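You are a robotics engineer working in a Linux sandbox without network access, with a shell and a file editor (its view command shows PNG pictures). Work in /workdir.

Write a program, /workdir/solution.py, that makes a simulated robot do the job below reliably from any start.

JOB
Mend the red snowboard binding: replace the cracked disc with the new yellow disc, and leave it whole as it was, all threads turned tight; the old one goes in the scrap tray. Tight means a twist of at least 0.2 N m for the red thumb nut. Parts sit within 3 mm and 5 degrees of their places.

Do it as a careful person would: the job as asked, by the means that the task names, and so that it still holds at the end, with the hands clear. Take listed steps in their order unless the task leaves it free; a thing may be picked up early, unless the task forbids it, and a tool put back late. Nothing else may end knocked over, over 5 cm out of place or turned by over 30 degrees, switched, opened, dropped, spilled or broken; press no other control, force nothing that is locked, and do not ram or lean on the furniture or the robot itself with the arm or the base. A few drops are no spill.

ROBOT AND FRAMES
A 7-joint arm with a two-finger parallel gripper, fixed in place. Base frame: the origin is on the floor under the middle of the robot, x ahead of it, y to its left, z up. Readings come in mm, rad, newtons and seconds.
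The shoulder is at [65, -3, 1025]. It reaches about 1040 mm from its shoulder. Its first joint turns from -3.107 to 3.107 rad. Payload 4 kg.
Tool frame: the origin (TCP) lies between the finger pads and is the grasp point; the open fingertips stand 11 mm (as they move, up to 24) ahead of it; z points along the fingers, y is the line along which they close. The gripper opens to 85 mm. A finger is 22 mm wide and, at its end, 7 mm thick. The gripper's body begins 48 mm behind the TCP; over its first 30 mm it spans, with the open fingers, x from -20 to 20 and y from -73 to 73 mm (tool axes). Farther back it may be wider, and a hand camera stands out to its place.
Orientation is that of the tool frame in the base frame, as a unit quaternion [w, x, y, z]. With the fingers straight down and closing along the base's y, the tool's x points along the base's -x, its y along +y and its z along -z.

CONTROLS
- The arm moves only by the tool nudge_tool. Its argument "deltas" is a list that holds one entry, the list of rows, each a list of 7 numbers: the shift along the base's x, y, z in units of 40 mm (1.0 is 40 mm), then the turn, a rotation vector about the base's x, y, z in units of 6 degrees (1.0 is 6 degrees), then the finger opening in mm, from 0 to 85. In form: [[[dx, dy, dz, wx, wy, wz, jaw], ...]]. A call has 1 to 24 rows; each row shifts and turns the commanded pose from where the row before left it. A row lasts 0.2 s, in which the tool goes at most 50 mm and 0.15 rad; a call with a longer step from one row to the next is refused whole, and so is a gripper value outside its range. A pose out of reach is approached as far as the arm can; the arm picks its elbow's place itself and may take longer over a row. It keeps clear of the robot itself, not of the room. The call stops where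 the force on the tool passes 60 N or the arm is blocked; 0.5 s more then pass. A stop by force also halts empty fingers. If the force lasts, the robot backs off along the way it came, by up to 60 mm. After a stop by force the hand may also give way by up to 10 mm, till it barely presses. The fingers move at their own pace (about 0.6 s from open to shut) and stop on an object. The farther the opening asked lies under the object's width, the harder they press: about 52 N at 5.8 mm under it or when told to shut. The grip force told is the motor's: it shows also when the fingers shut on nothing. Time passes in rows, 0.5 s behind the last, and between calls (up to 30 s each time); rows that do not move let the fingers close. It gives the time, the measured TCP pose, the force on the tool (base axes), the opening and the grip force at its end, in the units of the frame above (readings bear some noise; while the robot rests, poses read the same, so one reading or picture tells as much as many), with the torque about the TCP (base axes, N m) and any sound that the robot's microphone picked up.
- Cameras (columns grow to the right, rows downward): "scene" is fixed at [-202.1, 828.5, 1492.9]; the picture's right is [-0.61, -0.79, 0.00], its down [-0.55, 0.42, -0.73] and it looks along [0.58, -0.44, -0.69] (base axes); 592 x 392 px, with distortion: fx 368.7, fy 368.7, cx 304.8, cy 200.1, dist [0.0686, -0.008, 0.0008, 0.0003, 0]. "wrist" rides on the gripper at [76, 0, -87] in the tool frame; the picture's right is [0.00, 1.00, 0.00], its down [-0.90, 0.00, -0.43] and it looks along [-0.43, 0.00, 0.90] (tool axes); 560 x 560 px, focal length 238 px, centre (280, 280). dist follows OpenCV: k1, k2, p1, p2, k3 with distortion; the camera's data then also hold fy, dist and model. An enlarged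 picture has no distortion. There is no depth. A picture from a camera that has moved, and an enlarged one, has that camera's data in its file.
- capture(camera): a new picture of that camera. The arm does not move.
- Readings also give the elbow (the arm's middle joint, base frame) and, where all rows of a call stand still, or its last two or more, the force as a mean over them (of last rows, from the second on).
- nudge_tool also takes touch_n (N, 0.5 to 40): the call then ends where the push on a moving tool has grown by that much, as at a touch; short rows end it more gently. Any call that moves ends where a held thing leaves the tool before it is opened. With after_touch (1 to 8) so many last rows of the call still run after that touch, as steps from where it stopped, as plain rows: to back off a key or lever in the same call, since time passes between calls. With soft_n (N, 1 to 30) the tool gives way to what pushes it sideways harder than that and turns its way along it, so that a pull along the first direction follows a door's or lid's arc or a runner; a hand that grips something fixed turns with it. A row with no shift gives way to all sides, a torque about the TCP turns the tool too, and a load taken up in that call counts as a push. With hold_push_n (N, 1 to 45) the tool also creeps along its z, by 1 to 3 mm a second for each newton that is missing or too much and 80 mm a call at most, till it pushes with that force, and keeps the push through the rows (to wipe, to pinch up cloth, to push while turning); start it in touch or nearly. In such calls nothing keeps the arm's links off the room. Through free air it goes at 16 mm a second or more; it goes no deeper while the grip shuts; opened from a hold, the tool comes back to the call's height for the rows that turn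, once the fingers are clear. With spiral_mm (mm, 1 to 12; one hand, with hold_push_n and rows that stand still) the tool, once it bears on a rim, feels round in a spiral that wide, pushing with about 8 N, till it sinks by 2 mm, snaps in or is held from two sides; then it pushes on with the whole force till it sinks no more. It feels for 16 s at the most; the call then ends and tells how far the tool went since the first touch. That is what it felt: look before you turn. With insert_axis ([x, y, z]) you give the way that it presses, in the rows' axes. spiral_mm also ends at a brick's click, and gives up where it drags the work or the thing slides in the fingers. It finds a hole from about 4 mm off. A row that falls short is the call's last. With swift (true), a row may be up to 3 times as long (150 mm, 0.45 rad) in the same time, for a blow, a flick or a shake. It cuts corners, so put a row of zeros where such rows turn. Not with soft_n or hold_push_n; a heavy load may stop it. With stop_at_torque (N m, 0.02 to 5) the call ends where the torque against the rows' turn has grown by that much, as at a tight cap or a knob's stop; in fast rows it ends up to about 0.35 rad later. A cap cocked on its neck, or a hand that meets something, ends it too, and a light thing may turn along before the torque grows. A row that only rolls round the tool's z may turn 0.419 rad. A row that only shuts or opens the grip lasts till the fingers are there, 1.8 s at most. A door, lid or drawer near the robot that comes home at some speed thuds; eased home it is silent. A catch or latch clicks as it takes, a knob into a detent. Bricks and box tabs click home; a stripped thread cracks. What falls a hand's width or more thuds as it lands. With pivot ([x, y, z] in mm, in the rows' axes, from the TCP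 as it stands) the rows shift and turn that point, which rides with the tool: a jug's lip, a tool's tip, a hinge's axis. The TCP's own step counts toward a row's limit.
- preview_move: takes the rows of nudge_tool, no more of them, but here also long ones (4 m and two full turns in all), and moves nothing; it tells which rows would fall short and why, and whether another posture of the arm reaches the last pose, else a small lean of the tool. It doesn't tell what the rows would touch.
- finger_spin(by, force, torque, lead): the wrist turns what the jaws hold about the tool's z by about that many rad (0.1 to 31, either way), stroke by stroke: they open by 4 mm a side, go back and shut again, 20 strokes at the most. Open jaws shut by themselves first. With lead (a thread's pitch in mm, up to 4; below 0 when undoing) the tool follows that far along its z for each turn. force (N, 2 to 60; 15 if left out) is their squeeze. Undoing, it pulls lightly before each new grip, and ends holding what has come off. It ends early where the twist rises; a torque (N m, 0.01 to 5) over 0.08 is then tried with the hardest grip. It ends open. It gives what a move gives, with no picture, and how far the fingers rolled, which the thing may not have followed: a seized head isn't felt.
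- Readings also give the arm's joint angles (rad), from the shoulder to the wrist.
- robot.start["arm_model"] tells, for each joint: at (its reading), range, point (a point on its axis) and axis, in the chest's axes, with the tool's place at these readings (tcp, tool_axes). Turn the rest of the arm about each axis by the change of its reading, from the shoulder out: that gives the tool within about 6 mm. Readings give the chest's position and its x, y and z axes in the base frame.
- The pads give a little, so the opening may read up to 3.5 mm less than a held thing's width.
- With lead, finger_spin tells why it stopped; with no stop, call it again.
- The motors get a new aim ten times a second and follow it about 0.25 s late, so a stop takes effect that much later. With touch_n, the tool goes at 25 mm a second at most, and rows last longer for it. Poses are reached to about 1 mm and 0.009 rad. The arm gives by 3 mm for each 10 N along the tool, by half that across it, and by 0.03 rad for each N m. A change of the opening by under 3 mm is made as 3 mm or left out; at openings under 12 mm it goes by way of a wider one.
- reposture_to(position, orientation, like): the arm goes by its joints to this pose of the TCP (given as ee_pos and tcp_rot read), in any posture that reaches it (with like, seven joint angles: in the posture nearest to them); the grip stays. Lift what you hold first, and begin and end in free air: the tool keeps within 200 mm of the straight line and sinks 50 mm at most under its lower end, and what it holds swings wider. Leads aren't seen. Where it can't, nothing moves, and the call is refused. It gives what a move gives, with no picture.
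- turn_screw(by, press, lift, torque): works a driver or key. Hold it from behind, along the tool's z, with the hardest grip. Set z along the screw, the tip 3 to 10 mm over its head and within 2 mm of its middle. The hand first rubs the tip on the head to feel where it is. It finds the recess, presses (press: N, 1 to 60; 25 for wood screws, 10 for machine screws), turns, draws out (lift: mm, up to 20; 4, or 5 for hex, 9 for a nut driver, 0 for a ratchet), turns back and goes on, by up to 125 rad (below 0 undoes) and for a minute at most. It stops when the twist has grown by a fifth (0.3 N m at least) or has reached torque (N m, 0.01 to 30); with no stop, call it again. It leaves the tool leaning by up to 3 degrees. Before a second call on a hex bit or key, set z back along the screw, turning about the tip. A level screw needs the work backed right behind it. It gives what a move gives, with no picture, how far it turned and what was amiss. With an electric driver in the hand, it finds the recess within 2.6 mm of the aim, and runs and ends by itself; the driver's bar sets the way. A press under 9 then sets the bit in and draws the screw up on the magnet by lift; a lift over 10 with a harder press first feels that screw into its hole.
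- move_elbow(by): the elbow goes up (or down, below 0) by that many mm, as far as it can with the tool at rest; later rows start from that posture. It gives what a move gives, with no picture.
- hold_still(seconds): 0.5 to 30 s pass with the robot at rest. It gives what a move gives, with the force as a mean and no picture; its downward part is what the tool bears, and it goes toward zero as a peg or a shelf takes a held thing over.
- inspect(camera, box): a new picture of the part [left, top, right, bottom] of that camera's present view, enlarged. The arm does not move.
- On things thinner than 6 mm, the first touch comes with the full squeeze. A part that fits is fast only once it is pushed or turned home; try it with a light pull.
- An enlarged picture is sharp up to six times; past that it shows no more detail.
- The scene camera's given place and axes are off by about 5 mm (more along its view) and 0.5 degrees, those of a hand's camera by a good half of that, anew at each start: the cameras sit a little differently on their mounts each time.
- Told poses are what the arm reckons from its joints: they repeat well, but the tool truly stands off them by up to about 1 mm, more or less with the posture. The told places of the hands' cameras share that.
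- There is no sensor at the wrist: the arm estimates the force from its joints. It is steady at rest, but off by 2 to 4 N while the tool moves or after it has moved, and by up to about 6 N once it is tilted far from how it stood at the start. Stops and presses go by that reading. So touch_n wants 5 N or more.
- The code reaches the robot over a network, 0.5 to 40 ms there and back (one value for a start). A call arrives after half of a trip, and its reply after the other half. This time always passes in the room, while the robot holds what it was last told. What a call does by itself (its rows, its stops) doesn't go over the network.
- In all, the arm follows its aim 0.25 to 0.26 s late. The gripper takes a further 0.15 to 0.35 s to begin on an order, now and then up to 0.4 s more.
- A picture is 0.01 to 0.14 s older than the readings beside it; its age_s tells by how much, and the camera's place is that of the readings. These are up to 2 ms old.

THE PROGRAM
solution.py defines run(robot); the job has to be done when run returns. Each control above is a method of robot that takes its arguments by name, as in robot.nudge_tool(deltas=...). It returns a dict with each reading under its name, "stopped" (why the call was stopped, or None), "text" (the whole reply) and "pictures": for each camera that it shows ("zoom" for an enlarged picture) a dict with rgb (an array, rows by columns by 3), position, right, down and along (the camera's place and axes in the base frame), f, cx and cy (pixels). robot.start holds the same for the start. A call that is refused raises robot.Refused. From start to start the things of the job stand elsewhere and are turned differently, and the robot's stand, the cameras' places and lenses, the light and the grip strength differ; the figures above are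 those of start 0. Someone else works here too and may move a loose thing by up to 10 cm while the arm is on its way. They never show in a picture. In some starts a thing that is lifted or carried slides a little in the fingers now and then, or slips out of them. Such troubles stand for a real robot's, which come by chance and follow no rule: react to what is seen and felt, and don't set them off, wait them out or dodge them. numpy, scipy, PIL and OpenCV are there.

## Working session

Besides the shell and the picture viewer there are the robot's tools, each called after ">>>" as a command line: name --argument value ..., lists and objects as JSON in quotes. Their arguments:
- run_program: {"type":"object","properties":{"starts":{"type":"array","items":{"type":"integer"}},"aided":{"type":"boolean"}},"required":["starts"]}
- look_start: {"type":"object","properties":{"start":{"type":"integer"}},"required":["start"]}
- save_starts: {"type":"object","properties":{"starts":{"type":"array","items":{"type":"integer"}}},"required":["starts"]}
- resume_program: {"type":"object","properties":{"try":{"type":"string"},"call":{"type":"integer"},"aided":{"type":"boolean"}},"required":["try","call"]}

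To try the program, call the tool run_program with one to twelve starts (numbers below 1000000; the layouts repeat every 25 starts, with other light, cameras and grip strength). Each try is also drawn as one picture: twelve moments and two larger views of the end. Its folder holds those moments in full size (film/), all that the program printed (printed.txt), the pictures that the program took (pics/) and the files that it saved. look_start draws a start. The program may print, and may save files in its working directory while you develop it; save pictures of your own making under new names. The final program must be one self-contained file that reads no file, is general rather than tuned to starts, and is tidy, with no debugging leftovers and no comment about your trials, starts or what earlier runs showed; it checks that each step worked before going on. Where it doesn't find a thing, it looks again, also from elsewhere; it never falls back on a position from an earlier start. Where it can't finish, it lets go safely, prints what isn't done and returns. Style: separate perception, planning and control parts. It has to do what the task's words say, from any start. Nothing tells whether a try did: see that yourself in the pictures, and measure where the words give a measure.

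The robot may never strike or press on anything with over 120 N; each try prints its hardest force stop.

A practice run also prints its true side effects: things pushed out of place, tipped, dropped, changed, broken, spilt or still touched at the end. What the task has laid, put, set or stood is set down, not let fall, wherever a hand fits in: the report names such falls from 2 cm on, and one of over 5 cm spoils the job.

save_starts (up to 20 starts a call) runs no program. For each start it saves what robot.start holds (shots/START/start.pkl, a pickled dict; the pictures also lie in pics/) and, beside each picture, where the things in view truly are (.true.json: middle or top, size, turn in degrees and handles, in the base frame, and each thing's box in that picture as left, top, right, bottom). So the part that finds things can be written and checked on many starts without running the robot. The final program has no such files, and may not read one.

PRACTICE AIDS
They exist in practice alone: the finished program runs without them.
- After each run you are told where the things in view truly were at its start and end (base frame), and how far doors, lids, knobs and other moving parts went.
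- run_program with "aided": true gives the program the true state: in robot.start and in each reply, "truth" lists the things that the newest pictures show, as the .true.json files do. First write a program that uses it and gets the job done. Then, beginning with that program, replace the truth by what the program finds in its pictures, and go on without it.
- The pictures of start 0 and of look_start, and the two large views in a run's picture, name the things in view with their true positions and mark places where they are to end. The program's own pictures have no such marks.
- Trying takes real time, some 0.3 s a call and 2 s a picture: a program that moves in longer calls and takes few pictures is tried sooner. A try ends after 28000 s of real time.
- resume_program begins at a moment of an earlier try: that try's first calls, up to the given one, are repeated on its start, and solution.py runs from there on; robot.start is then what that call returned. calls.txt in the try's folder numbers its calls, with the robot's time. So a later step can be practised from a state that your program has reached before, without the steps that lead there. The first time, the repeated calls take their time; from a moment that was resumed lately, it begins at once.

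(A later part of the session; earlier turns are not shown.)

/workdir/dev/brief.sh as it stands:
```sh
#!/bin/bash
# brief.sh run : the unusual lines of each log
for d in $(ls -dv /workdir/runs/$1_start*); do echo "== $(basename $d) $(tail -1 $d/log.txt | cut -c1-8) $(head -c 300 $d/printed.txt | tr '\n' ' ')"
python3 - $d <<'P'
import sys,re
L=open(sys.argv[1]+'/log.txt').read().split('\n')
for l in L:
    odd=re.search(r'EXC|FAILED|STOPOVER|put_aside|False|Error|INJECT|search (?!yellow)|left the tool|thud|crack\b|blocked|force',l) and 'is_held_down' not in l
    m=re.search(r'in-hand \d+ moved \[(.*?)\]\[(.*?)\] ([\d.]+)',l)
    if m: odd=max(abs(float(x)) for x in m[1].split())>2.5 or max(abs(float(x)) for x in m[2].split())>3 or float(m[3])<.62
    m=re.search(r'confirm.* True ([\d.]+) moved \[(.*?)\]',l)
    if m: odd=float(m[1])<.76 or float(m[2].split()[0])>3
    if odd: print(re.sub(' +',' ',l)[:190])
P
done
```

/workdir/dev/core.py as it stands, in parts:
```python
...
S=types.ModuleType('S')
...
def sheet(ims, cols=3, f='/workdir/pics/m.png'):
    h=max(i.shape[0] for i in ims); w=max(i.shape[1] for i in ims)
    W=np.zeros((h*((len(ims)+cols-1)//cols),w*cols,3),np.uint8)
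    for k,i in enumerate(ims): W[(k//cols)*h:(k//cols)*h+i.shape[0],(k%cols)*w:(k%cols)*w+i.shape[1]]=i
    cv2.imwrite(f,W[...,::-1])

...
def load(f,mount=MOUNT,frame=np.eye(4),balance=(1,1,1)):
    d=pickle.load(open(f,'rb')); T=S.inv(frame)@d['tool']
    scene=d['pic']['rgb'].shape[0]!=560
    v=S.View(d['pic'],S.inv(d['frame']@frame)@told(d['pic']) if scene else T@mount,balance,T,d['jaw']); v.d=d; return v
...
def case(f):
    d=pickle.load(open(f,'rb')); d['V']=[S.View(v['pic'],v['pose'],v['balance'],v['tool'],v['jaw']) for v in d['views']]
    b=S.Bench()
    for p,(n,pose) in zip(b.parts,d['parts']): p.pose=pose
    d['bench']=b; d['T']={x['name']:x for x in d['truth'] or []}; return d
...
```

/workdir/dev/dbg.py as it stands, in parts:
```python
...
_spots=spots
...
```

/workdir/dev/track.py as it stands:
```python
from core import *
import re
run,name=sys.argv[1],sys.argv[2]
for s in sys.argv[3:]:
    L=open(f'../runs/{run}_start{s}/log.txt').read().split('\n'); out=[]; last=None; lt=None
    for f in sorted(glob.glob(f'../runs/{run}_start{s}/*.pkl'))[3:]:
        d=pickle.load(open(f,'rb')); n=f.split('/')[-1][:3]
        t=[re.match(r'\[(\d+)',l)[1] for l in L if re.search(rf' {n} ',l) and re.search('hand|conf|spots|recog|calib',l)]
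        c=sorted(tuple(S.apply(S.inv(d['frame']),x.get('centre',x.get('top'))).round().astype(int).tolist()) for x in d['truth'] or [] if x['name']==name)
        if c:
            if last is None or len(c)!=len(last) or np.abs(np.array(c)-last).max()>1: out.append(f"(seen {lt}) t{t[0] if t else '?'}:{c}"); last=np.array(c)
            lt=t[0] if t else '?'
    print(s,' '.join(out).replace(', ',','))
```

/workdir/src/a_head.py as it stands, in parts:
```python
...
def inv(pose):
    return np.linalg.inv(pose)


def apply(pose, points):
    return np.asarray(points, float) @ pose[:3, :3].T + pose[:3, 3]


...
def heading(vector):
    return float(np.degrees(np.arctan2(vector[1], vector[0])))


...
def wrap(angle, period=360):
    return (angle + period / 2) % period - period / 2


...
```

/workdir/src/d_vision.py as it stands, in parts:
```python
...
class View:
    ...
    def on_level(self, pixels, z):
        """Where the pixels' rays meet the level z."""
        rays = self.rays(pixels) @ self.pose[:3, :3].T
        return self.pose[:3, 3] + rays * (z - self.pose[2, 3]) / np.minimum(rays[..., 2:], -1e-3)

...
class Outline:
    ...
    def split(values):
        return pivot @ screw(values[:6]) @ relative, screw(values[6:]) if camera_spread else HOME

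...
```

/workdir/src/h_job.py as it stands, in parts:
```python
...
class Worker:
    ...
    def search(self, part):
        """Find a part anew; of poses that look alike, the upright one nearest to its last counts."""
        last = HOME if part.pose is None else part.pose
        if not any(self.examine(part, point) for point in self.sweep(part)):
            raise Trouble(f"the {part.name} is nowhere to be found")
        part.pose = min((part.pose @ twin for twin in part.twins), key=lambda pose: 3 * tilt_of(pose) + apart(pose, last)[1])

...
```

>>> run_program --starts '[37,5,51,53,54,56,57,59,60,61,62,75]' --aided true

```text
start 37: the program ran to its end; ended at 640 s after 369 calls; force stops 0; side effects: none; picture: runs/020_start37/film.png
truly, at the start (base frame, mm): red baseplate middle [416.0, 459.0, 788.0], turned -45.0 degrees; yellow disc middle [202.0, 873.0, 748.0], turned -110.0 degrees; red-striped footbed middle [417.0, 459.0, 792.0], turned -45.0 degrees; red highback middle [462.0, 504.0, 849.0], turned -45.0 degrees; red strap middle [389.0, 431.0, 829.0], turned -45.0 degrees; cracked disc middle [414.0, 456.0, 781.0], turned -45.0 degrees; bind scrap top [78.0, 686.0, 744.0], turned -45.0 degrees; blue strap middle [615.0, 205.0, 829.0], turned -45.0 degrees; blue-striped footbed middle [643.0, 233.0, 792.0], turned -45.0 degrees; green disc middle [640.0, 230.0, 781.0], turned -45.0 degrees; blue baseplate middle [643.0, 233.0, 788.0], turned -45.0 degrees; blue highback middle [688.0, 278.0, 849.0], turned -45.0 degrees
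truly, at the end (base frame, mm): red baseplate middle [416.0, 459.0, 788.0], turned -45.0 degrees; yellow disc middle [414.0, 456.0, 781.0], turned -45.0 degrees; red thumb nut middle [554.0, 274.0, 777.0], turned 39.0 degrees; red thumb nut middle [431.0, 474.0, 794.0], turned 172.0 degrees; red-striped footbed middle [321.0, 554.0, 786.0], turned -45.0 degrees; red highback middle [468.0, 284.0, 815.0], turned -44.0 degrees; red strap middle [576.0, 394.0, 811.0], turned -45.0 degrees; cracked disc middle [79.0, 686.0, 752.0], turned -15.0 degrees; bind scrap top [78.0, 686.0, 744.0], turned -45.0 degrees; blue strap middle [615.0, 205.0, 829.0], turned -45.0 degrees; blue highback middle [688.0, 278.0, 849.0], turned -45.0 degrees; blue-striped footbed middle [643.0, 233.0, 792.0], turned -45.0 degrees; green disc middle [640.0, 230.0, 781.0], turned -45.0 degrees; blue baseplate middle [643.0, 233.0, 788.0], turned -45.0 degrees
Stopped: the thumb nut lies where the hand cannot take it. Not done: tighten a thumb nut; see how the baseplate lies; click the footbed home; click the highback home; click the strap home; check the mended binding.
real 1979 cpu 30

start 5: the program ran to its end; ended at 975 s after 684 calls; force stops 0; side effects: none; picture: runs/020_start5/film.png
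truly, at the start (base frame, mm): red baseplate middle [381.0, 494.0, 788.0], turned -45.0 degrees; yellow disc middle [213.0, 836.0, 748.0], turned 109.0 degrees; red-striped footbed middle [381.0, 495.0, 792.0], turned -45.0 degrees; red highback middle [426.0, 540.0, 849.0], turned -45.0 degrees; red strap middle [353.0, 467.0, 829.0], turned -45.0 degrees; cracked disc middle [378.0, 492.0, 781.0], turned -45.0 degrees; bind scrap top [42.0, 721.0, 744.0], turned -45.0 degrees; blue strap middle [580.0, 241.0, 829.0], turned -45.0 degrees; blue-striped footbed middle [608.0, 268.0, 792.0], turned -45.0 degrees; blue highback middle [653.0, 313.0, 849.0], turned -45.0 degrees; green disc middle [605.0, 265.0, 781.0], turned -45.0 degrees; blue baseplate middle [607.0, 268.0, 788.0], turned -45.0 degrees
truly, at the end (base frame, mm): red baseplate middle [381.0, 494.0, 788.0], turned -45.0 degrees; yellow disc middle [379.0, 491.0, 781.0], turned 135.0 degrees; red-striped footbed middle [382.0, 495.0, 792.0], turned -45.0 degrees; red highback middle [427.0, 540.0, 849.0], turned -45.0 degrees; red strap middle [354.0, 467.0, 829.0], turned -45.0 degrees; cracked disc middle [43.0, 723.0, 752.0], turned 15.0 degrees; bind scrap top [42.0, 721.0, 744.0], turned -45.0 degrees; blue strap middle [580.0, 241.0, 829.0], turned -45.0 degrees; blue highback middle [653.0, 313.0, 849.0], turned -45.0 degrees; blue-striped footbed middle [608.0, 268.0, 792.0], turned -45.0 degrees; blue baseplate middle [607.0, 268.0, 788.0], turned -45.0 degrees; green disc middle [605.0, 265.0, 781.0], turned -45.0 degrees; leaflet middle [492.0, 891.0, 873.0], turned -50.0 degrees
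The binding is mended and the cracked disc lies in the scrap tray.
real 3081 cpu 26

start 51: the program ran to its end; ended at 887 s after 619 calls; force stops 0; side effects: none; picture: runs/020_start51/film.png
truly, at the start (base frame, mm): red baseplate middle [346.0, 388.0, 788.0], turned -45.0 degrees; yellow disc middle [298.0, 689.0, 748.0], turned -105.0 degrees; red-striped footbed middle [346.0, 389.0, 792.0], turned -45.0 degrees; red highback middle [391.0, 434.0, 849.0], turned -45.0 degrees; red strap middle [318.0, 361.0, 829.0], turned -45.0 degrees; cracked disc middle [343.0, 385.0, 781.0], turned -45.0 degrees; bind scrap top [61.0, 723.0, 744.0], turned 137.0 degrees
truly, at the end (base frame, mm): red baseplate middle [346.0, 388.0, 788.0], turned -45.0 degrees; yellow disc middle [343.0, 385.0, 781.0], turned -45.0 degrees; red-striped footbed middle [346.0, 389.0, 792.0], turned -45.0 degrees; red highback middle [391.0, 434.0, 849.0], turned -45.0 degrees; red strap middle [318.0, 361.0, 829.0], turned -45.0 degrees; cracked disc middle [61.0, 723.0, 752.0], turned -12.0 degrees; bind scrap top [61.0, 723.0, 744.0], turned 137.0 degrees; blue strap middle [544.0, 134.0, 829.0], turned -45.0 degrees; blue highback middle [617.0, 207.0, 849.0], turned -45.0 degrees; blue-striped footbed middle [572.0, 162.0, 792.0], turned -45.0 degrees; blue baseplate middle [572.0, 162.0, 788.0], turned -45.0 degrees; green disc middle [569.0, 159.0, 781.0], turned -45.0 degrees; leaflet middle [501.0, 769.0, 873.0], turned -39.0 degrees
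The binding is mended and the cracked disc lies in the scrap tray.
real 2815 cpu 23

start 53: the program ran to its end; ended at 948 s after 627 calls; force stops 0; side effects: none; picture: runs/020_start53/film.png
truly, at the start (base frame, mm): red baseplate middle [519.0, 80.0, 788.0], turned -90.0 degrees; yellow disc middle [631.0, 568.0, 748.0], turned -154.0 degrees; red-striped footbed middle [520.0, 80.0, 792.0], turned -90.0 degrees; red highback middle [583.0, 80.0, 849.0], turned -90.0 degrees; red strap middle [480.0, 80.0, 829.0], turned -90.0 degrees; cracked disc middle [515.0, 80.0, 781.0], turned -90.0 degrees; bind scrap top [440.0, 480.0, 744.0], turned -90.0 degrees; scrap tray middle [440.0, 480.0, 752.0], turned -90.0 degrees
truly, at the end (base frame, mm): red baseplate middle [519.0, 80.0, 788.0], turned -90.0 degrees; yellow disc middle [514.0, 79.0, 781.0], turned -90.0 degrees; red-striped footbed middle [519.0, 80.0, 792.0], turned -90.0 degrees; red highback middle [583.0, 80.0, 849.0], turned -90.0 degrees; red strap middle [480.0, 80.0, 829.0], turned -90.0 degrees; cracked disc middle [440.0, 481.0, 752.0], turned -30.0 degrees; bind scrap top [440.0, 480.0, 744.0], turned -90.0 degrees; blue strap middle [480.0, -240.0, 829.0], turned -90.0 degrees; blue highback middle [583.0, -240.0, 849.0], turned -90.0 degrees; blue-striped footbed middle [519.0, -240.0, 792.0], turned -90.0 degrees; blue baseplate middle [519.0, -240.0, 788.0], turned -90.0 degrees; green disc middle [515.0, -240.0, 781.0], turned -90.0 degrees; leaflet middle [857.0, 276.0, 873.0], turned -88.0 degrees
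The binding is mended and the cracked disc lies in the scrap tray.
real 2947 cpu 55

start 54: the program ran to its end; ended at 678 s after 407 calls; force stops 0; side effects: none; picture: runs/020_start54/film.png
truly, at the start (base frame, mm): red baseplate middle [487.0, 318.0, 788.0], turned -45.0 degrees; yellow disc middle [387.0, 669.0, 748.0], turned -69.0 degrees; red-striped footbed middle [487.0, 318.0, 792.0], turned -45.0 degrees; red highback middle [532.0, 363.0, 849.0], turned -45.0 degrees; red strap middle [460.0, 290.0, 829.0], turned -45.0 degrees; cracked disc middle [484.0, 315.0, 781.0], turned -45.0 degrees; bind scrap top [148.0, 545.0, 744.0], turned -45.0 degrees
truly, at the end (base frame, mm): red baseplate middle [487.0, 318.0, 788.0], turned -45.0 degrees; yellow disc middle [484.0, 314.0, 781.0], turned -45.0 degrees; red thumb nut middle [675.0, 179.0, 777.0], turned 48.0 degrees; red thumb nut middle [502.0, 332.0, 794.0], turned -157.0 degrees; red-striped footbed middle [393.0, 414.0, 786.0], turned -45.0 degrees; red highback middle [536.0, 141.0, 815.0], turned -45.0 degrees; red strap middle [577.0, 434.0, 779.0], turned -75.0 degrees; cracked disc middle [148.0, 545.0, 752.0], turned -15.0 degrees; bind scrap top [148.0, 545.0, 744.0], turned -45.0 degrees; leaflet middle [731.0, 600.0, 873.0], turned -43.0 degrees; blue highback middle [759.0, 137.0, 849.0], turned -45.0 degrees; blue strap middle [686.0, 64.0, 829.0], turned -45.0 degrees; blue-striped footbed middle [714.0, 92.0, 792.0], turned -45.0 degrees; blue baseplate middle [713.0, 91.0, 788.0], turned -45.0 degrees; green disc middle [711.0, 89.0, 781.0], turned -45.0 degrees
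Stopped: the thumb nut lies where the hand cannot take it. Not done: tighten a thumb nut; see how the baseplate lies; click the footbed home; click the highback home; click the strap home; check the mended binding.
real 2095 cpu 43

start 56: the program ran to its end; ended at 1032 s after 604 calls; force stops 0; side effects: none; picture: runs/020_start56/film.png
truly, at the start (base frame, mm): red baseplate middle [487.0, 459.0, 788.0], turned -45.0 degrees; yellow disc middle [380.0, 792.0, 748.0], turned -98.0 degrees; red-striped footbed middle [487.0, 459.0, 792.0], turned -45.0 degrees; red highback middle [532.0, 504.0, 849.0], turned -45.0 degrees; red strap middle [460.0, 431.0, 829.0], turned -45.0 degrees; cracked disc middle [484.0, 456.0, 781.0], turned -45.0 degrees; bind scrap top [204.0, 701.0, 744.0], turned 140.0 degrees
truly, at the end (base frame, mm): red baseplate middle [487.0, 459.0, 788.0], turned -45.0 degrees; yellow disc middle [484.0, 456.0, 781.0], turned -45.0 degrees; red-striped footbed middle [487.0, 459.0, 792.0], turned -45.0 degrees; red highback middle [533.0, 504.0, 849.0], turned -45.0 degrees; red strap middle [459.0, 431.0, 829.0], turned -45.0 degrees; cracked disc middle [204.0, 704.0, 752.0], turned -10.0 degrees; bind scrap top [204.0, 701.0, 744.0], turned 140.0 degrees; blue strap middle [686.0, 205.0, 829.0], turned -45.0 degrees; blue highback middle [759.0, 278.0, 849.0], turned -45.0 degrees; blue-striped footbed middle [714.0, 233.0, 792.0], turned -45.0 degrees; blue baseplate middle [713.0, 233.0, 788.0], turned -45.0 degrees; green disc middle [711.0, 230.0, 781.0], turned -45.0 degrees; leaflet middle [648.0, 815.0, 873.0], turned -52.0 degrees; scrap tray middle [204.0, 701.0, 752.0], turned 140.0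 degrees
The binding is mended and the cracked disc lies in the scrap tray.
real 3183 cpu 23

start 57: the program ran to its end; ended at 884 s after 587 calls; force stops 0; side effects: none; picture: runs/020_start57/film.png
truly, at the start (base frame, mm): red baseplate middle [452.0, 424.0, 788.0], turned -45.0 degrees; yellow disc middle [299.0, 824.0, 748.0], turned 141.0 degrees; red-striped footbed middle [452.0, 424.0, 792.0], turned -45.0 degrees; red highback middle [497.0, 469.0, 849.0], turned -45.0 degrees; red strap middle [424.0, 396.0, 829.0], turned -45.0 degrees; cracked disc middle [449.0, 421.0, 781.0], turned -45.0 degrees; bind scrap top [113.0, 651.0, 744.0], turned -45.0 degrees; blue strap middle [651.0, 170.0, 829.0], turned -45.0 degrees; blue highback middle [723.0, 243.0, 849.0], turned -45.0 degrees; blue-striped footbed middle [678.0, 198.0, 792.0], turned -45.0 degrees; green disc middle [675.0, 195.0, 781.0], turned -45.0 degrees; blue baseplate middle [678.0, 197.0, 788.0], turned -45.0 degrees
truly, at the end (base frame, mm): red baseplate middle [452.0, 424.0, 788.0], turned -45.0 degrees; yellow disc middle [449.0, 422.0, 781.0], turned 135.0 degrees; red-striped footbed middle [452.0, 424.0, 792.0], turned -45.0 degrees; red highback middle [497.0, 469.0, 849.0], turned -45.0 degrees; red strap middle [424.0, 396.0, 829.0], turned -45.0 degrees; cracked disc middle [113.0, 651.0, 752.0], turned -15.0 degrees; bind scrap top [113.0, 651.0, 744.0], turned -45.0 degrees; blue strap middle [651.0, 170.0, 829.0], turned -45.0 degrees; blue highback middle [723.0, 243.0, 849.0], turned -45.0 degrees; blue-striped footbed middle [678.0, 198.0, 792.0], turned -45.0 degrees; blue baseplate middle [678.0, 197.0, 788.0], turned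 -45.0 degrees; green disc middle [675.0, 195.0, 781.0], turned -45.0 degrees; leaflet middle [641.0, 758.0, 873.0], turned -35.0 degrees
The binding is mended and the cracked disc lies in the scrap tray.
real 2826 cpu 22

start 59: the program ran to its end; ended at 966 s after 622 calls; force stops 0; side effects: none; picture: runs/020_start59/film.png
truly, at the start (base frame, mm): red baseplate middle [346.0, 388.0, 788.0], turned -45.0 degrees; yellow disc middle [250.0, 755.0, 748.0], turned 26.0 degrees; red-striped footbed middle [346.0, 389.0, 792.0], turned -45.0 degrees; red highback middle [391.0, 434.0, 849.0], turned -45.0 degrees; red strap middle [318.0, 361.0, 829.0], turned -45.0 degrees; cracked disc middle [343.0, 385.0, 781.0], turned -45.0 degrees; bind scrap top [7.0, 615.0, 744.0], turned -45.0 degrees; blue strap middle [544.0, 134.0, 829.0], turned -45.0 degrees; blue highback middle [617.0, 207.0, 849.0], turned -45.0 degrees; blue-striped footbed middle [572.0, 162.0, 792.0], turned -45.0 degrees; green disc middle [569.0, 159.0, 781.0], turned -45.0 degrees; blue baseplate middle [572.0, 162.0, 788.0], turned -45.0 degrees
truly, at the end (base frame, mm): red baseplate middle [346.0, 388.0, 788.0], turned -45.0 degrees; yellow disc middle [342.0, 386.0, 781.0], turned -45.0 degrees; red-striped footbed middle [346.0, 389.0, 792.0], turned -45.0 degrees; red highback middle [391.0, 434.0, 849.0], turned -45.0 degrees; red strap middle [318.0, 361.0, 829.0], turned -45.0 degrees; cracked disc middle [4.0, 616.0, 752.0], turned 15.0 degrees; bind scrap top [7.0, 615.0, 744.0], turned -45.0 degrees; blue strap middle [544.0, 134.0, 829.0], turned -45.0 degrees; blue highback middle [617.0, 207.0, 849.0], turned -45.0 degrees; blue-striped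 footbed middle [572.0, 162.0, 792.0], turned -45.0 degrees; blue baseplate middle [572.0, 162.0, 788.0], turned -45.0 degrees; green disc middle [569.0, 159.0, 781.0], turned -45.0 degrees; leaflet middle [577.0, 720.0, 873.0], turned -49.0 degrees
The binding is mended and the cracked disc lies in the scrap tray.
real 3247 cpu 28

start 60: the program ran to its end; ended at 980 s after 671 calls; force stops 0; side effects: none; picture: runs/020_start60/film.png
truly, at the start (base frame, mm): red baseplate middle [416.0, 459.0, 788.0], turned -45.0 degrees; yellow disc middle [306.0, 799.0, 748.0], turned -36.0 degrees; red-striped footbed middle [417.0, 459.0, 792.0], turned -45.0 degrees; red highback middle [462.0, 504.0, 849.0], turned -45.0 degrees; red strap middle [389.0, 431.0, 829.0], turned -45.0 degrees; cracked disc middle [414.0, 456.0, 781.0], turned -45.0 degrees; bind scrap top [78.0, 686.0, 744.0], turned -45.0 degrees; blue strap middle [615.0, 205.0, 829.0], turned -45.0 degrees; blue-striped footbed middle [643.0, 233.0, 792.0], turned -45.0 degrees; blue highback middle [688.0, 278.0, 849.0], turned -45.0 degrees; green disc middle [640.0, 230.0, 781.0], turned -45.0 degrees; blue baseplate middle [643.0, 233.0, 788.0], turned -45.0 degrees
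truly, at the end (base frame, mm): red baseplate middle [416.0, 459.0, 788.0], turned -45.0 degrees; yellow disc middle [414.0, 456.0, 781.0], turned -45.0 degrees; red-striped footbed middle [417.0, 459.0, 792.0], turned -45.0 degrees; red highback middle [462.0, 504.0, 849.0], turned -45.0 degrees; red strap middle [389.0, 431.0, 829.0], turned -45.0 degrees; cracked disc middle [78.0, 685.0, 752.0], turned -16.0 degrees; bind scrap top [78.0, 686.0, 744.0], turned -45.0 degrees; blue strap middle [615.0, 205.0, 829.0], turned -45.0 degrees; blue highback middle [688.0, 278.0, 849.0], turned -45.0 degrees; blue-striped footbed middle [643.0, 233.0, 792.0], turned -45.0 degrees; blue baseplate middle [643.0, 233.0, 788.0], turned -45.0 degrees; green disc middle [640.0, 230.0, 781.0], turned -45.0 degrees; leaflet middle [680.0, 729.0, 873.0], turned -36.0 degrees
The binding is mended and the cracked disc lies in the scrap tray.
real 3048 cpu 26

start 61: the program ran to its end; ended at 977 s after 595 calls; force stops 0; side effects: none; picture: runs/020_start61/film.png
truly, at the start (base frame, mm): red baseplate middle [452.0, 494.0, 788.0], turned -45.0 degrees; yellow disc middle [259.0, 832.0, 748.0], turned 171.0 degrees; red-striped footbed middle [452.0, 495.0, 792.0], turned -45.0 degrees; red highback middle [497.0, 540.0, 849.0], turned -45.0 degrees; red strap middle [424.0, 467.0, 829.0], turned -45.0 degrees; cracked disc middle [449.0, 492.0, 781.0], turned -45.0 degrees; bind scrap top [113.0, 721.0, 744.0], turned -45.0 degrees; blue strap middle [650.0, 241.0, 829.0], turned -45.0 degrees; blue-striped footbed middle [678.0, 268.0, 792.0], turned -45.0 degrees; green disc middle [675.0, 265.0, 781.0], turned -45.0 degrees; blue baseplate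 middle [678.0, 268.0, 788.0], turned -45.0 degrees; blue highback middle [723.0, 314.0, 849.0], turned -45.0 degrees
truly, at the end (base frame, mm): red baseplate middle [452.0, 494.0, 788.0], turned -45.0 degrees; yellow disc middle [449.0, 491.0, 781.0], turned 135.0 degrees; red-striped footbed middle [452.0, 495.0, 792.0], turned -45.0 degrees; red highback middle [497.0, 540.0, 849.0], turned -45.0 degrees; red strap middle [424.0, 467.0, 829.0], turned -45.0 degrees; cracked disc middle [113.0, 722.0, 752.0], turned -15.0 degrees; bind scrap top [113.0, 721.0, 744.0], turned -45.0 degrees; blue strap middle [650.0, 241.0, 829.0], turned -45.0 degrees; blue highback middle [723.0, 314.0, 849.0], turned -45.0 degrees; blue-striped footbed middle [678.0, 268.0, 792.0], turned -45.0 degrees; blue baseplate middle [678.0, 268.0, 788.0], turned -45.0 degrees; green disc middle [675.0, 265.0, 781.0], turned -45.0 degrees; leaflet middle [670.0, 795.0, 873.0], turned -59.0 degrees
The binding is mended and the cracked disc lies in the scrap tray.
real 2995 cpu 23

start 62: the program ran to its end; ended at 958 s after 624 calls; force stops 0; side effects: none; picture: runs/020_start62/film.png
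truly, at the start (base frame, mm): red baseplate middle [416.0, 459.0, 788.0], turned -45.0 degrees; yellow disc middle [202.0, 873.0, 748.0], turned -110.0 degrees; red-striped footbed middle [417.0, 459.0, 792.0], turned -45.0 degrees; red highback middle [462.0, 504.0, 849.0], turned -45.0 degrees; red strap middle [389.0, 431.0, 829.0], turned -45.0 degrees; cracked disc middle [414.0, 456.0, 781.0], turned -45.0 degrees; bind scrap top [78.0, 686.0, 744.0], turned -45.0 degrees; blue strap middle [615.0, 205.0, 829.0], turned -45.0 degrees; blue-striped footbed middle [643.0, 233.0, 792.0], turned -45.0 degrees; blue highback middle [688.0, 278.0, 849.0], turned -45.0 degrees; green disc middle [640.0, 230.0, 781.0], turned -45.0 degrees; blue baseplate middle [643.0, 233.0, 788.0], turned -45.0 degrees
truly, at the end (base frame, mm): red baseplate middle [416.0, 459.0, 788.0], turned -45.0 degrees; yellow disc middle [414.0, 456.0, 781.0], turned -45.0 degrees; red-striped footbed middle [417.0, 459.0, 792.0], turned -45.0 degrees; red highback middle [462.0, 504.0, 849.0], turned -45.0 degrees; red strap middle [389.0, 431.0, 829.0], turned -45.0 degrees; cracked disc middle [79.0, 685.0, 752.0], turned -15.0 degrees; bind scrap top [78.0, 686.0, 744.0], turned -45.0 degrees; blue strap middle [615.0, 205.0, 829.0], turned -45.0 degrees; blue highback middle [688.0, 278.0, 849.0], turned -45.0 degrees; leaflet middle [525.0, 754.0, 873.0], turned -55.0 degrees; blue-striped footbed middle [643.0, 233.0, 792.0], turned -45.0 degrees; blue baseplate middle [643.0, 233.0, 788.0], turned -45.0 degrees; green disc middle [640.0, 230.0, 781.0], turned -45.0 degrees
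The binding is mended and the cracked disc lies in the scrap tray.
real 3092 cpu 27

start 75: the program ran to its end; ended at 913 s after 573 calls; force stops 0; side effects: none; picture: runs/020_start75/film.png
truly, at the start (base frame, mm): red baseplate middle [452.0, 353.0, 788.0], turned -45.0 degrees; yellow disc middle [465.0, 607.0, 748.0], turned -120.0 degrees; red-striped footbed middle [452.0, 353.0, 792.0], turned -45.0 degrees; red highback middle [497.0, 398.0, 849.0], turned -45.0 degrees; red strap middle [424.0, 325.0, 829.0], turned -45.0 degrees; cracked disc middle [449.0, 350.0, 781.0], turned -45.0 degrees; bind scrap top [113.0, 580.0, 744.0], turned -45.0 degrees; scrap tray middle [113.0, 580.0, 752.0], turned -45.0 degrees
truly, at the end (base frame, mm): red baseplate middle [452.0, 353.0, 788.0], turned -45.0 degrees; yellow disc middle [448.0, 350.0, 781.0], turned 135.0 degrees; red-striped footbed middle [452.0, 353.0, 792.0], turned -45.0 degrees; red highback middle [497.0, 398.0, 849.0], turned -45.0 degrees; red strap middle [424.0, 325.0, 829.0], turned -45.0 degrees; cracked disc middle [110.0, 580.0, 752.0], turned -15.0 degrees; bind scrap top [113.0, 580.0, 744.0], turned -45.0 degrees; blue strap middle [651.0, 99.0, 829.0], turned -45.0 degrees; blue highback middle [723.0, 172.0, 849.0], turned -45.0 degrees; blue-striped footbed middle [678.0, 127.0, 792.0], turned -45.0 degrees; blue baseplate middle [678.0, 127.0, 788.0], turned -45.0 degrees; green disc middle [675.0, 124.0, 781.0], turned -45.0 degrees; leaflet middle [618.0, 708.0, 873.0], turned -47.0 degrees
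The binding is mended and the cracked disc lies in the scrap tray.
real 2797 cpu 23
```

```bash
cd /workdir; dev/brief.sh 020 | cut -c1-200
```

```text
== 020_start5 [975] co The binding is mended and the cracked disc lies in the scrap tray. real 3081 cpu 26 
[400] ! stopped in row 10: the held thing left the tool
[400] EXC in lift Slipped() p=[-0.1 -0. 60.4] l=[ -0. -10.] f=0 F=[-1. -1. 0.] w=0.0
[403] search cracked disc
[516] in-hand 046 moved [ 0.5 -0. -3. ][-0. -1.9 -0.1] 0.93
== 020_start37 [626] EX Stopped: the thumb nut lies where the hand cannot take it. Not done: tighten a thumb nut; see how the baseplate lies; click the footbed home; click the highback home; click the
[70] in-hand 012 moved [-0. 0. 5.1][ 0.1 -0.1 -0.2] 0.95
[615] confirm thumb nut 046 False 0.0 moved [0. 0.] [ 5.8 -175.9 0.5][-0.1 -0. 4. ] 
[615] search thumb nut
[626] take False cost 0 p=[ -33.8 -241.6 141.5] l=[-5. -2.] f=-72 F=[-0. 1. 0.] w=85.2 goal [-25. 0. 17.][0. 0. 0.]
[626] STOPOVER thumb nut [ -31.4 -227.8 0.1][-0. -0. 42.9] -> None 9s
[626] EXC in bring Trouble('the thumb nut lies where the hand cannot take it') p=[ -33.8 -241.6 141.5] l=[-5. -2.] f=-72 F=[-0. 1. 0.] w=85.2
== 020_start51 [888] co The binding is mended and the cracked disc lies in the scrap tray. real 2815 cpu 23 
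== 020_start53 [948] co The binding is mended and the cracked disc lies in the scrap tray. real 2947 cpu 55 
[124] in-hand 016 moved [-5.1 -0.6 12.7][-0. -0.3 -0. ] 0.95
[476] in-hand 039 moved [-2. -0. 1.1][-0.4 3.8 0.3] 0.93
== 020_start54 [662] EX Stopped: the thumb nut lies where the hand cannot take it. Not done: tighten a thumb nut; see how the baseplate lies; click the footbed home; click the highback home; click the
[612] confirm thumb nut 046 False 0.0 moved [0. 0.] [ 4.6 -175.4 0.6][-0.1 0. 0.3] 
[612] search thumb nut
[624] take False cost 1 p=[ 63.1 -217.5 179.4] l=[ 2. -5.] f=27 F=[ 0. 1. -1.] w=85.3 goal [-25. 0. 17.][0. 0. 0.]
[624] STOPOVER thumb nut [ 40.2 -230.4 1.5][ -0. 0.1 105.3] -> None 10s
[662] STOPOVER thumb nut [ 40.2 -230.4 1.5][ -0. 0.1 105.3] -> None 10s
[662] EXC in bring Trouble('the thumb nut lies where the hand cannot take it') p=[149.4 18.9 85.1] l=[-0. -0.] f=59 F=[-2. -1. -2.] w=62.1
== 020_start56 [1032] c The binding is mended and the cracked disc lies in the scrap tray. real 3183 cpu 23 
== 020_start57 [884] co The binding is mended and the cracked disc lies in the scrap tray. real 2826 cpu 22 
== 020_start59 [966] co The binding is mended and the cracked disc lies in the scrap tray. real 3247 cpu 28 
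[442] take False cost 22 p=[122.7 300.8 118.7] l=[ 5. -0.] f=86 F=[-0. -1. 0.] w=84.9 goal [0. 0. 0.][0. 0. 0.]
== 020_start60 [980] co The binding is mended and the cracked disc lies in the scrap tray. real 3048 cpu 26 
[634] ! stopped in row 14: the held thing left the tool
[634] EXC in travel Slipped() p=[-10.2 -87.7 78.3] l=[-0. 0.] f=85 F=[ 0. 1. -0.] w=0.0
[636] search thumb nut
== 020_start61 [977] co The binding is mended and the cracked disc lies in the scrap tray. real 2995 cpu 23 
== 020_start62 [958] co The binding is mended and the cracked disc lies in the scrap tray. real 3092 cpu 27 
[408] in-hand 033 moved [ 0.1 -0. 5.1][ 0. -0.6 -0.6] 0.93
[482] ! stopped in row 4: the held thing left the tool
[482] EXC in travel Slipped() p=[ 6.5 -114.4 72.1] l=[ 0. -0.] f=5 F=[-1. 1. -1.] w=0.0
[485] search thumb nut
[833] in-hand 060 moved [-0.5 -0. 4.7][-0.4 2.8 -0.5] 0.93
== 020_start75 [913] co The binding is mended and the cracked disc lies in the scrap tray. real 2797 cpu 23 
[413] in-hand 031 moved [-0.1 -0.1 2.7][-0.1 -0.2 0.1] 0.93
```

```bash
cd /workdir/dev; for n in 'red thumb nut' 'yellow disc' 'bind scrap' 'red highback' 'red strap' 'red-striped footbed'; do echo "## $n"; if [ "$n" = 'red thumb nut' ]; then python3 track.py 020 "$n" 37 54 | cut -c1-900; python3 track.py 019 "$n" 37 | cut -c1-900; elif [ "$n" = 'yellow disc' ]; then python3 track.py 020 "$n" 59 | cut -c1-300; fi; done; grep -h "confirm" ../runs/020_start*/log.txt | grep -E "highback|strap|footbed|tray" | python3 -c "
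import sys,re
for l in sys.stdin:
    m=re.search(r'moved \[(.*?)\]',l)
    if float(m[1].split()[0])>1.5: print(l[:150].rstrip())
"; grep -B3 -A3 "take False" ../runs/020_start59/log.txt | cut -c1-200
```

```text
## red thumb nut
37 (seen None) t123:[(-25,0,22)] (seen 123) t132:[(-25,0,22),(25,0,22)] (seen 132) t246:[(25,-1,46)] (seen 246) t254:[(6,-116,17)] (seen 254) t260:[(7,-115,5)] (seen 260) t372:[(-24,0,45)] (seen 372) t379:[(5,-176,17)] (seen 379) t385:[(6,-176,5)] (seen 385) t420:[(7,-115,5)] (seen 470) t480:[(7,-115,16)] (seen 480) t487:[(27,0,38)] (seen 487) t494:[(25,0,33)] (seen 494) t618:[(-31,-228,5),(25,0,22)]
54 (seen None) t139:[(-25,-1,22),(24,0,22)] (seen 139) t248:[(24,0,45)] (seen 248) t255:[(3,-116,16)] (seen 255) t260:[(4,-115,5)] (seen 260) t369:[(-26,0,45)] (seen 369) t376:[(4,-175,16)] (seen 376) t382:[(4,-175,5)] (seen 382) t418:[(4,-115,5)] (seen 459) t472:[(5,-116,17)] (seen 472) t482:[(26,0,38)] (seen 482) t488:[(25,0,32)] (seen 491) t615:[(24,0,22),(40,-231,5)]
37 (seen None) t129:[(-25,0,22),(25,0,22)] (seen 129) t244:[(25,0,45)] (seen 244) t251:[(5,-114,16)] (seen 251) t256:[(5,-114,5)] (seen 256) t365:[(-26,0,45)] (seen 365) t373:[(3,-174,16)] (seen 373) t378:[(4,-174,5)] (seen 378) t412:[(5,-114,5)] (seen 460) t465:[(4,-174,5),(36,-162,5)]
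## yellow disc
59 (seen None) t23:[(194,328,-24)] (seen 417) t433:[(122,288,-24)] (seen 445) t458:[(122,288,-11)] (seen 458) t464:[(1,-1,41)] (seen 464) t470:[(0,0,35)] (seen 470) t478:[(0,0,9)]
## bind scrap
## red highback
## red strap
## red-striped footbed
[407]  confirm scrap tray 031 True 0.96 moved [1.6 0.1] [-71.8 400.9 -32.2][-0.3 -0.3 90. ] TRUTH-err [-0.6  0.6  7.2] dyaw 0.5 tilt 0.4/None
[106]   confirm highback 016 True 0.95 moved [2.1 0.8] [-153.4 -162.7 -35. ][ 0.1 -0.  0.8] TRUTH-err [-0.6 -0.1 -1.1] dyaw 0.4 tilt 0.1/0
[106]   confirm highback 016 True 0.92 moved [2.1 0.3] [-151.9 -158.  -34.7][ 0.2 0.2 -0. ] TRUTH-err [ 0.6  0.4 -0.9] dyaw -0.7 tilt 0.3/0
[407]  confirm scrap tray 030 True 0.97 moved [1.6 0.2] [-29.1 371.2 -32.3][-0.3 -0.2 94.9] TRUTH-err [-0.   0.3  7.1] dyaw -0.7 tilt 0.4/None
[75]   confirm strap 012 True 0.95 moved [1.6 0.3] [ 104.9 -161.4 -18. ][0.2 0.1 0.2] TRUTH-err [-0.5 -0.2 -1.9] dyaw 0.2 tilt 0.2/0
[398]  confirm scrap tray 032 True 0.97 moved [2.1 0.2] [-77.4 399.2 -31.6][-0.  0.2 90. ] TRUTH-err [-0.4  0.5  7.8] dyaw -0.4 tilt 0.1/None
[104]   confirm highback 016 True 0.93 moved [1.7 0.6] [-154. -159.6 -35.3][ 0.1 -0.1 0.5] TRUTH-err [ 0.  -1.2 -1.5] dyaw -0.1 tilt 0.1/0
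[103]   confirm highback 018 True 0.93 moved [1.8 1. ] [-153.7 -162.4 -35.2][ 0.1 -0.1 1. ] TRUTH-err [-0.4 -0.1 -1. ] dyaw 0.9 tilt 0.2/0
[406]  confirm scrap tray 032 True 0.94 moved [2.6 0.2] [-68.9 401.2 -32.4][-0. -0.2 90.1] TRUTH-err [-0.5  0.4  7.1] dyaw 0.9 tilt 0.2/None
[433]    spots 038 [[124.0, 289.0, -10.0], [44.0, 205.0, -10.0], [126.0, 326.0, -10.0], [167.0, 298.0, -10.0]]
[442]    recognise 039 [124. 289. -10.] [121.4 288.6 -31.7][ 0.1 0.2 70.2] 0.96 2s
[442]   found [121.4 288.6 -31.7][ 0.1 0.2 70.2] TRUTH-err [-0.3  0.3  0.8] dyaw -0.2 tilt 0.2/0
[442]  take False cost 22 p=[122.7 300.8 118.7] l=[ 5. -0.] f=86 F=[-0. -1.  0.] w=84.9 goal [0. 0. 0.][0. 0. 0.]
[445]   confirm yellow disc 040 True 0.95 moved [0.3 0.5] [121.2 288.7 -31.5][ 0.3 -0.3 70.2] TRUTH-err [-0.4  0.4  1. ] dyaw -0.2 tilt 0.4/0
[454]   feel 0.6 p=[121.  287.9   1. ] l=[0. 0.] f=70 F=[ 1. -1.  1.] w=43.7
[456]  take True cost 1 p=[121.1 288.    1.1] l=[0. 0.] f=70 F=[ 1. -1.  1.] w=30.1 goal [0. 0. 0.][0. 0. 0.]
```

```bash
cd /workdir/dev; ls ../runs/020_start37 | tail -12; python3 - <<'P'
from core import *
import glob
ims=[]
for s in (37,54):
    f=sorted(glob.glob(f'../runs/020_start{s}/*_spots.jpg'))[-1]; ims.append(cv2.imread(f)[...,::-1])
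sheet(ims,2)
P
```

```text
046_conf.pkl
047_spots.jpg
047_spots.pkl
048_rec.jpg
048_rec.pkl
calls.txt
film
film.png
log.txt
pics
printed.txt
solution.py
```

View /workdir/pics/m.png

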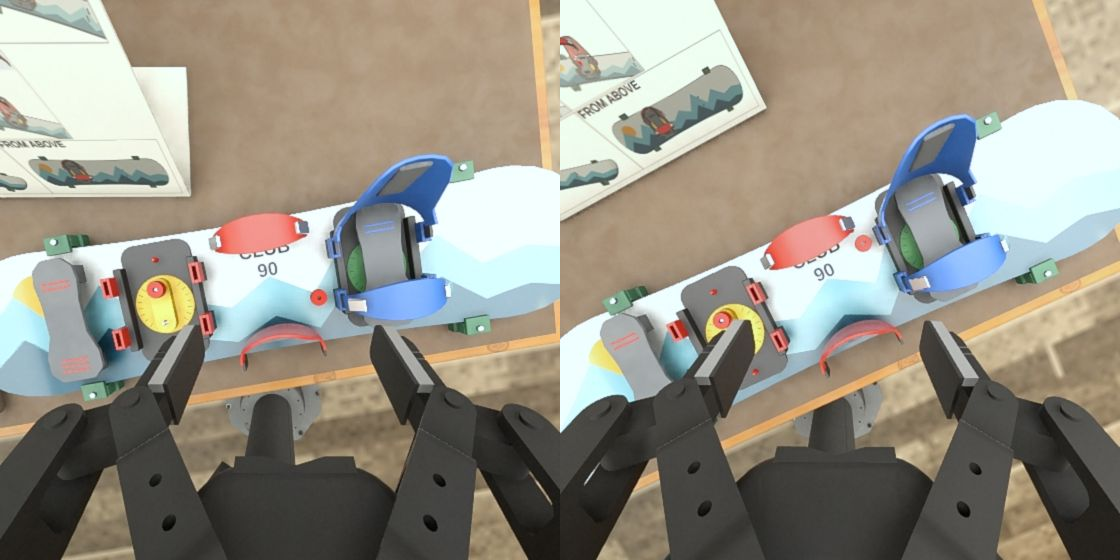

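```bash
cd /workdir/dev; python3 - <<'P'
from core import *
import glob
# table edge and blue binding check
ims=[]
for s in (37,54):
    f=sorted(glob.glob(f'../runs/020_start{s}/*_spots.pkl'))[-1]; d=case(f); v=d['V'][0]
    for n,x in d['T'].items():
        if n.startswith(('blue','green','leaf')): print(s,n,S.apply(S.inv(d['frame']),x.get('centre',x.get('top'))).round(1),x.get('size'))
    px={37:[(240,397),(400,352),(500,338),(530,50),(555,300)],54:[(200,432),(330,372),(480,290),(480,30),(545,190)]}[s]
    print(v.on_level(px,-32).round())
    px={37:[(188,196),(187,68),(5,196)],54:[(205,107),(10,213)]}[s]
    print('card',v.on_level(px,-32).round())
P
```

```text
37 blue strap [ -37.4 -319.8   57.3] [132.0, 44.0, 77.0]
37 blue highback [  65.8 -320.6   77.2] [129.0, 76.0, 119.0]
37 blue-striped footbed [   2.2 -320.1   20.3] [76.0, 177.0, 29.0]
37 blue baseplate [   2.2 -320.1   16.3] [138.0, 180.0, 33.0]
37 green disc [  -2.1 -320.1    9.3] [88.0, 88.0, 16.0]
[[-187.  -72.  -32.]
 [-156. -355.  -32.]
 [-162. -525.  -32.]
 [ 280. -614.  -32.]
 [-114. -622.  -32.]]
card [[160. -55. -32.]
 [347. -94. -32.]
 [211. 233. -32.]]
54 blue strap [ -33.  -320.4   56.8] [132.0, 44.0, 77.0]
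54 blue highback [  70.3 -319.7   76.8] [129.0, 76.0, 119.0]
54 blue-striped footbed [   6.6 -320.1   19.8] [76.0, 177.0, 29.0]
54 blue baseplate [   5.2 -320.1   15.8] [138.0, 180.0, 33.0]
54 green disc [   2.4 -320.1    8.8] [88.0, 88.0, 16.0]
[[-180.   64.  -32.]
 [-178. -186.  -32.]
 [-156. -470.  -32.]
 [ 218. -613.  -32.]
 [ -49. -624.  -32.]]
card [[ 295. -185.  -32.]
 [ 283.  170.  -32.]]
```

```bash
cd /workdir/dev; python3 - <<'P'
from core import *
import glob
seen={}
for r in sorted(glob.glob('../runs/0[12][09]_start*')):
    s=int(r.split('start')[1])%25
    for f in sorted(glob.glob(r+'/*.pkl'))[3:]:
        if s in seen: break
        d=pickle.load(open(f,'rb'))
        for x in d['truth'] or []:
            if x['name']=='leaflet':
                seen[s]=1; print(s,S.apply(S.inv(d['frame']),x['centre']).round(),x['size'],round(S.wrap(x['yaw']+90-S.heading(d['frame'][:3,0]),180)),'post',d['post'].round())
P
```

```text
Traceback (most recent call last):
  File "<stdin>", line 11, in <module>
KeyError: 'frame'
```

```bash
cd /workdir/dev; python3 - <<'P'
from core import *
import glob
seen={}
for r in sorted(glob.glob('../runs/019_start*')+glob.glob('../runs/020_start*')):
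    s=int(r.split('start')[1])%25
    for f in sorted(glob.glob(r+'/*.pkl'))[3:]:
        if s in seen: break
        d=pickle.load(open(f,'rb'))
        for x in d['truth'] or []:
            if x['name']=='leaflet':
                seen[s]=1; print(s,S.apply(S.inv(d['frame']),x['centre']).round(),x['size'],round(S.wrap(x['yaw']+90-S.heading(d['frame'][:3,0]),180)),'post',d['post'].round())
P
```

```text
0 [373. 133. 101.] [420.0, 193.0, 265.0] -2 post [-522.   28.  254.]
11 [372.  51. 102.] [420.0, 193.0, 265.0] -15 post [-624.  -58.  254.]
2 [320.  14. 101.] [420.0, 193.0, 265.0] 9 post [-473.  -70.  254.]
1 [383. 162. 102.] [420.0, 193.0, 265.0] 6 post [-472.  -75.  254.]
3 [341. 197. 102.] [420.0, 193.0, 265.0] 2 post [-455.  -78.  254.]
4 [376.  29. 102.] [420.0, 193.0, 265.0] 2 post [-523.   76.  254.]
7 [374. 102. 101.] [420.0, 193.0, 265.0] 10 post [-572.  -23.  253.]
10 [382.   2. 101.] [420.0, 193.0, 265.0] 9 post [-573.  -68.  253.]
12 [291. 130. 101.] [420.0, 193.0, 265.0] -10 post [-573.  -68.  253.]
5 [365. 199. 101.] [420.0, 193.0, 265.0] -6 post [-574. -116.  253.]
6 [369. 138. 100.] [420.0, 193.0, 265.0] -7 post [-623.  -21.  253.]
8 [367.   4. 102.] [420.0, 193.0, 265.0] 12 post [-572.  -20.  254.]
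9 [402.  73. 101.] [420.0, 193.0, 265.0] -4 post [-471.  -76.  253.]
```

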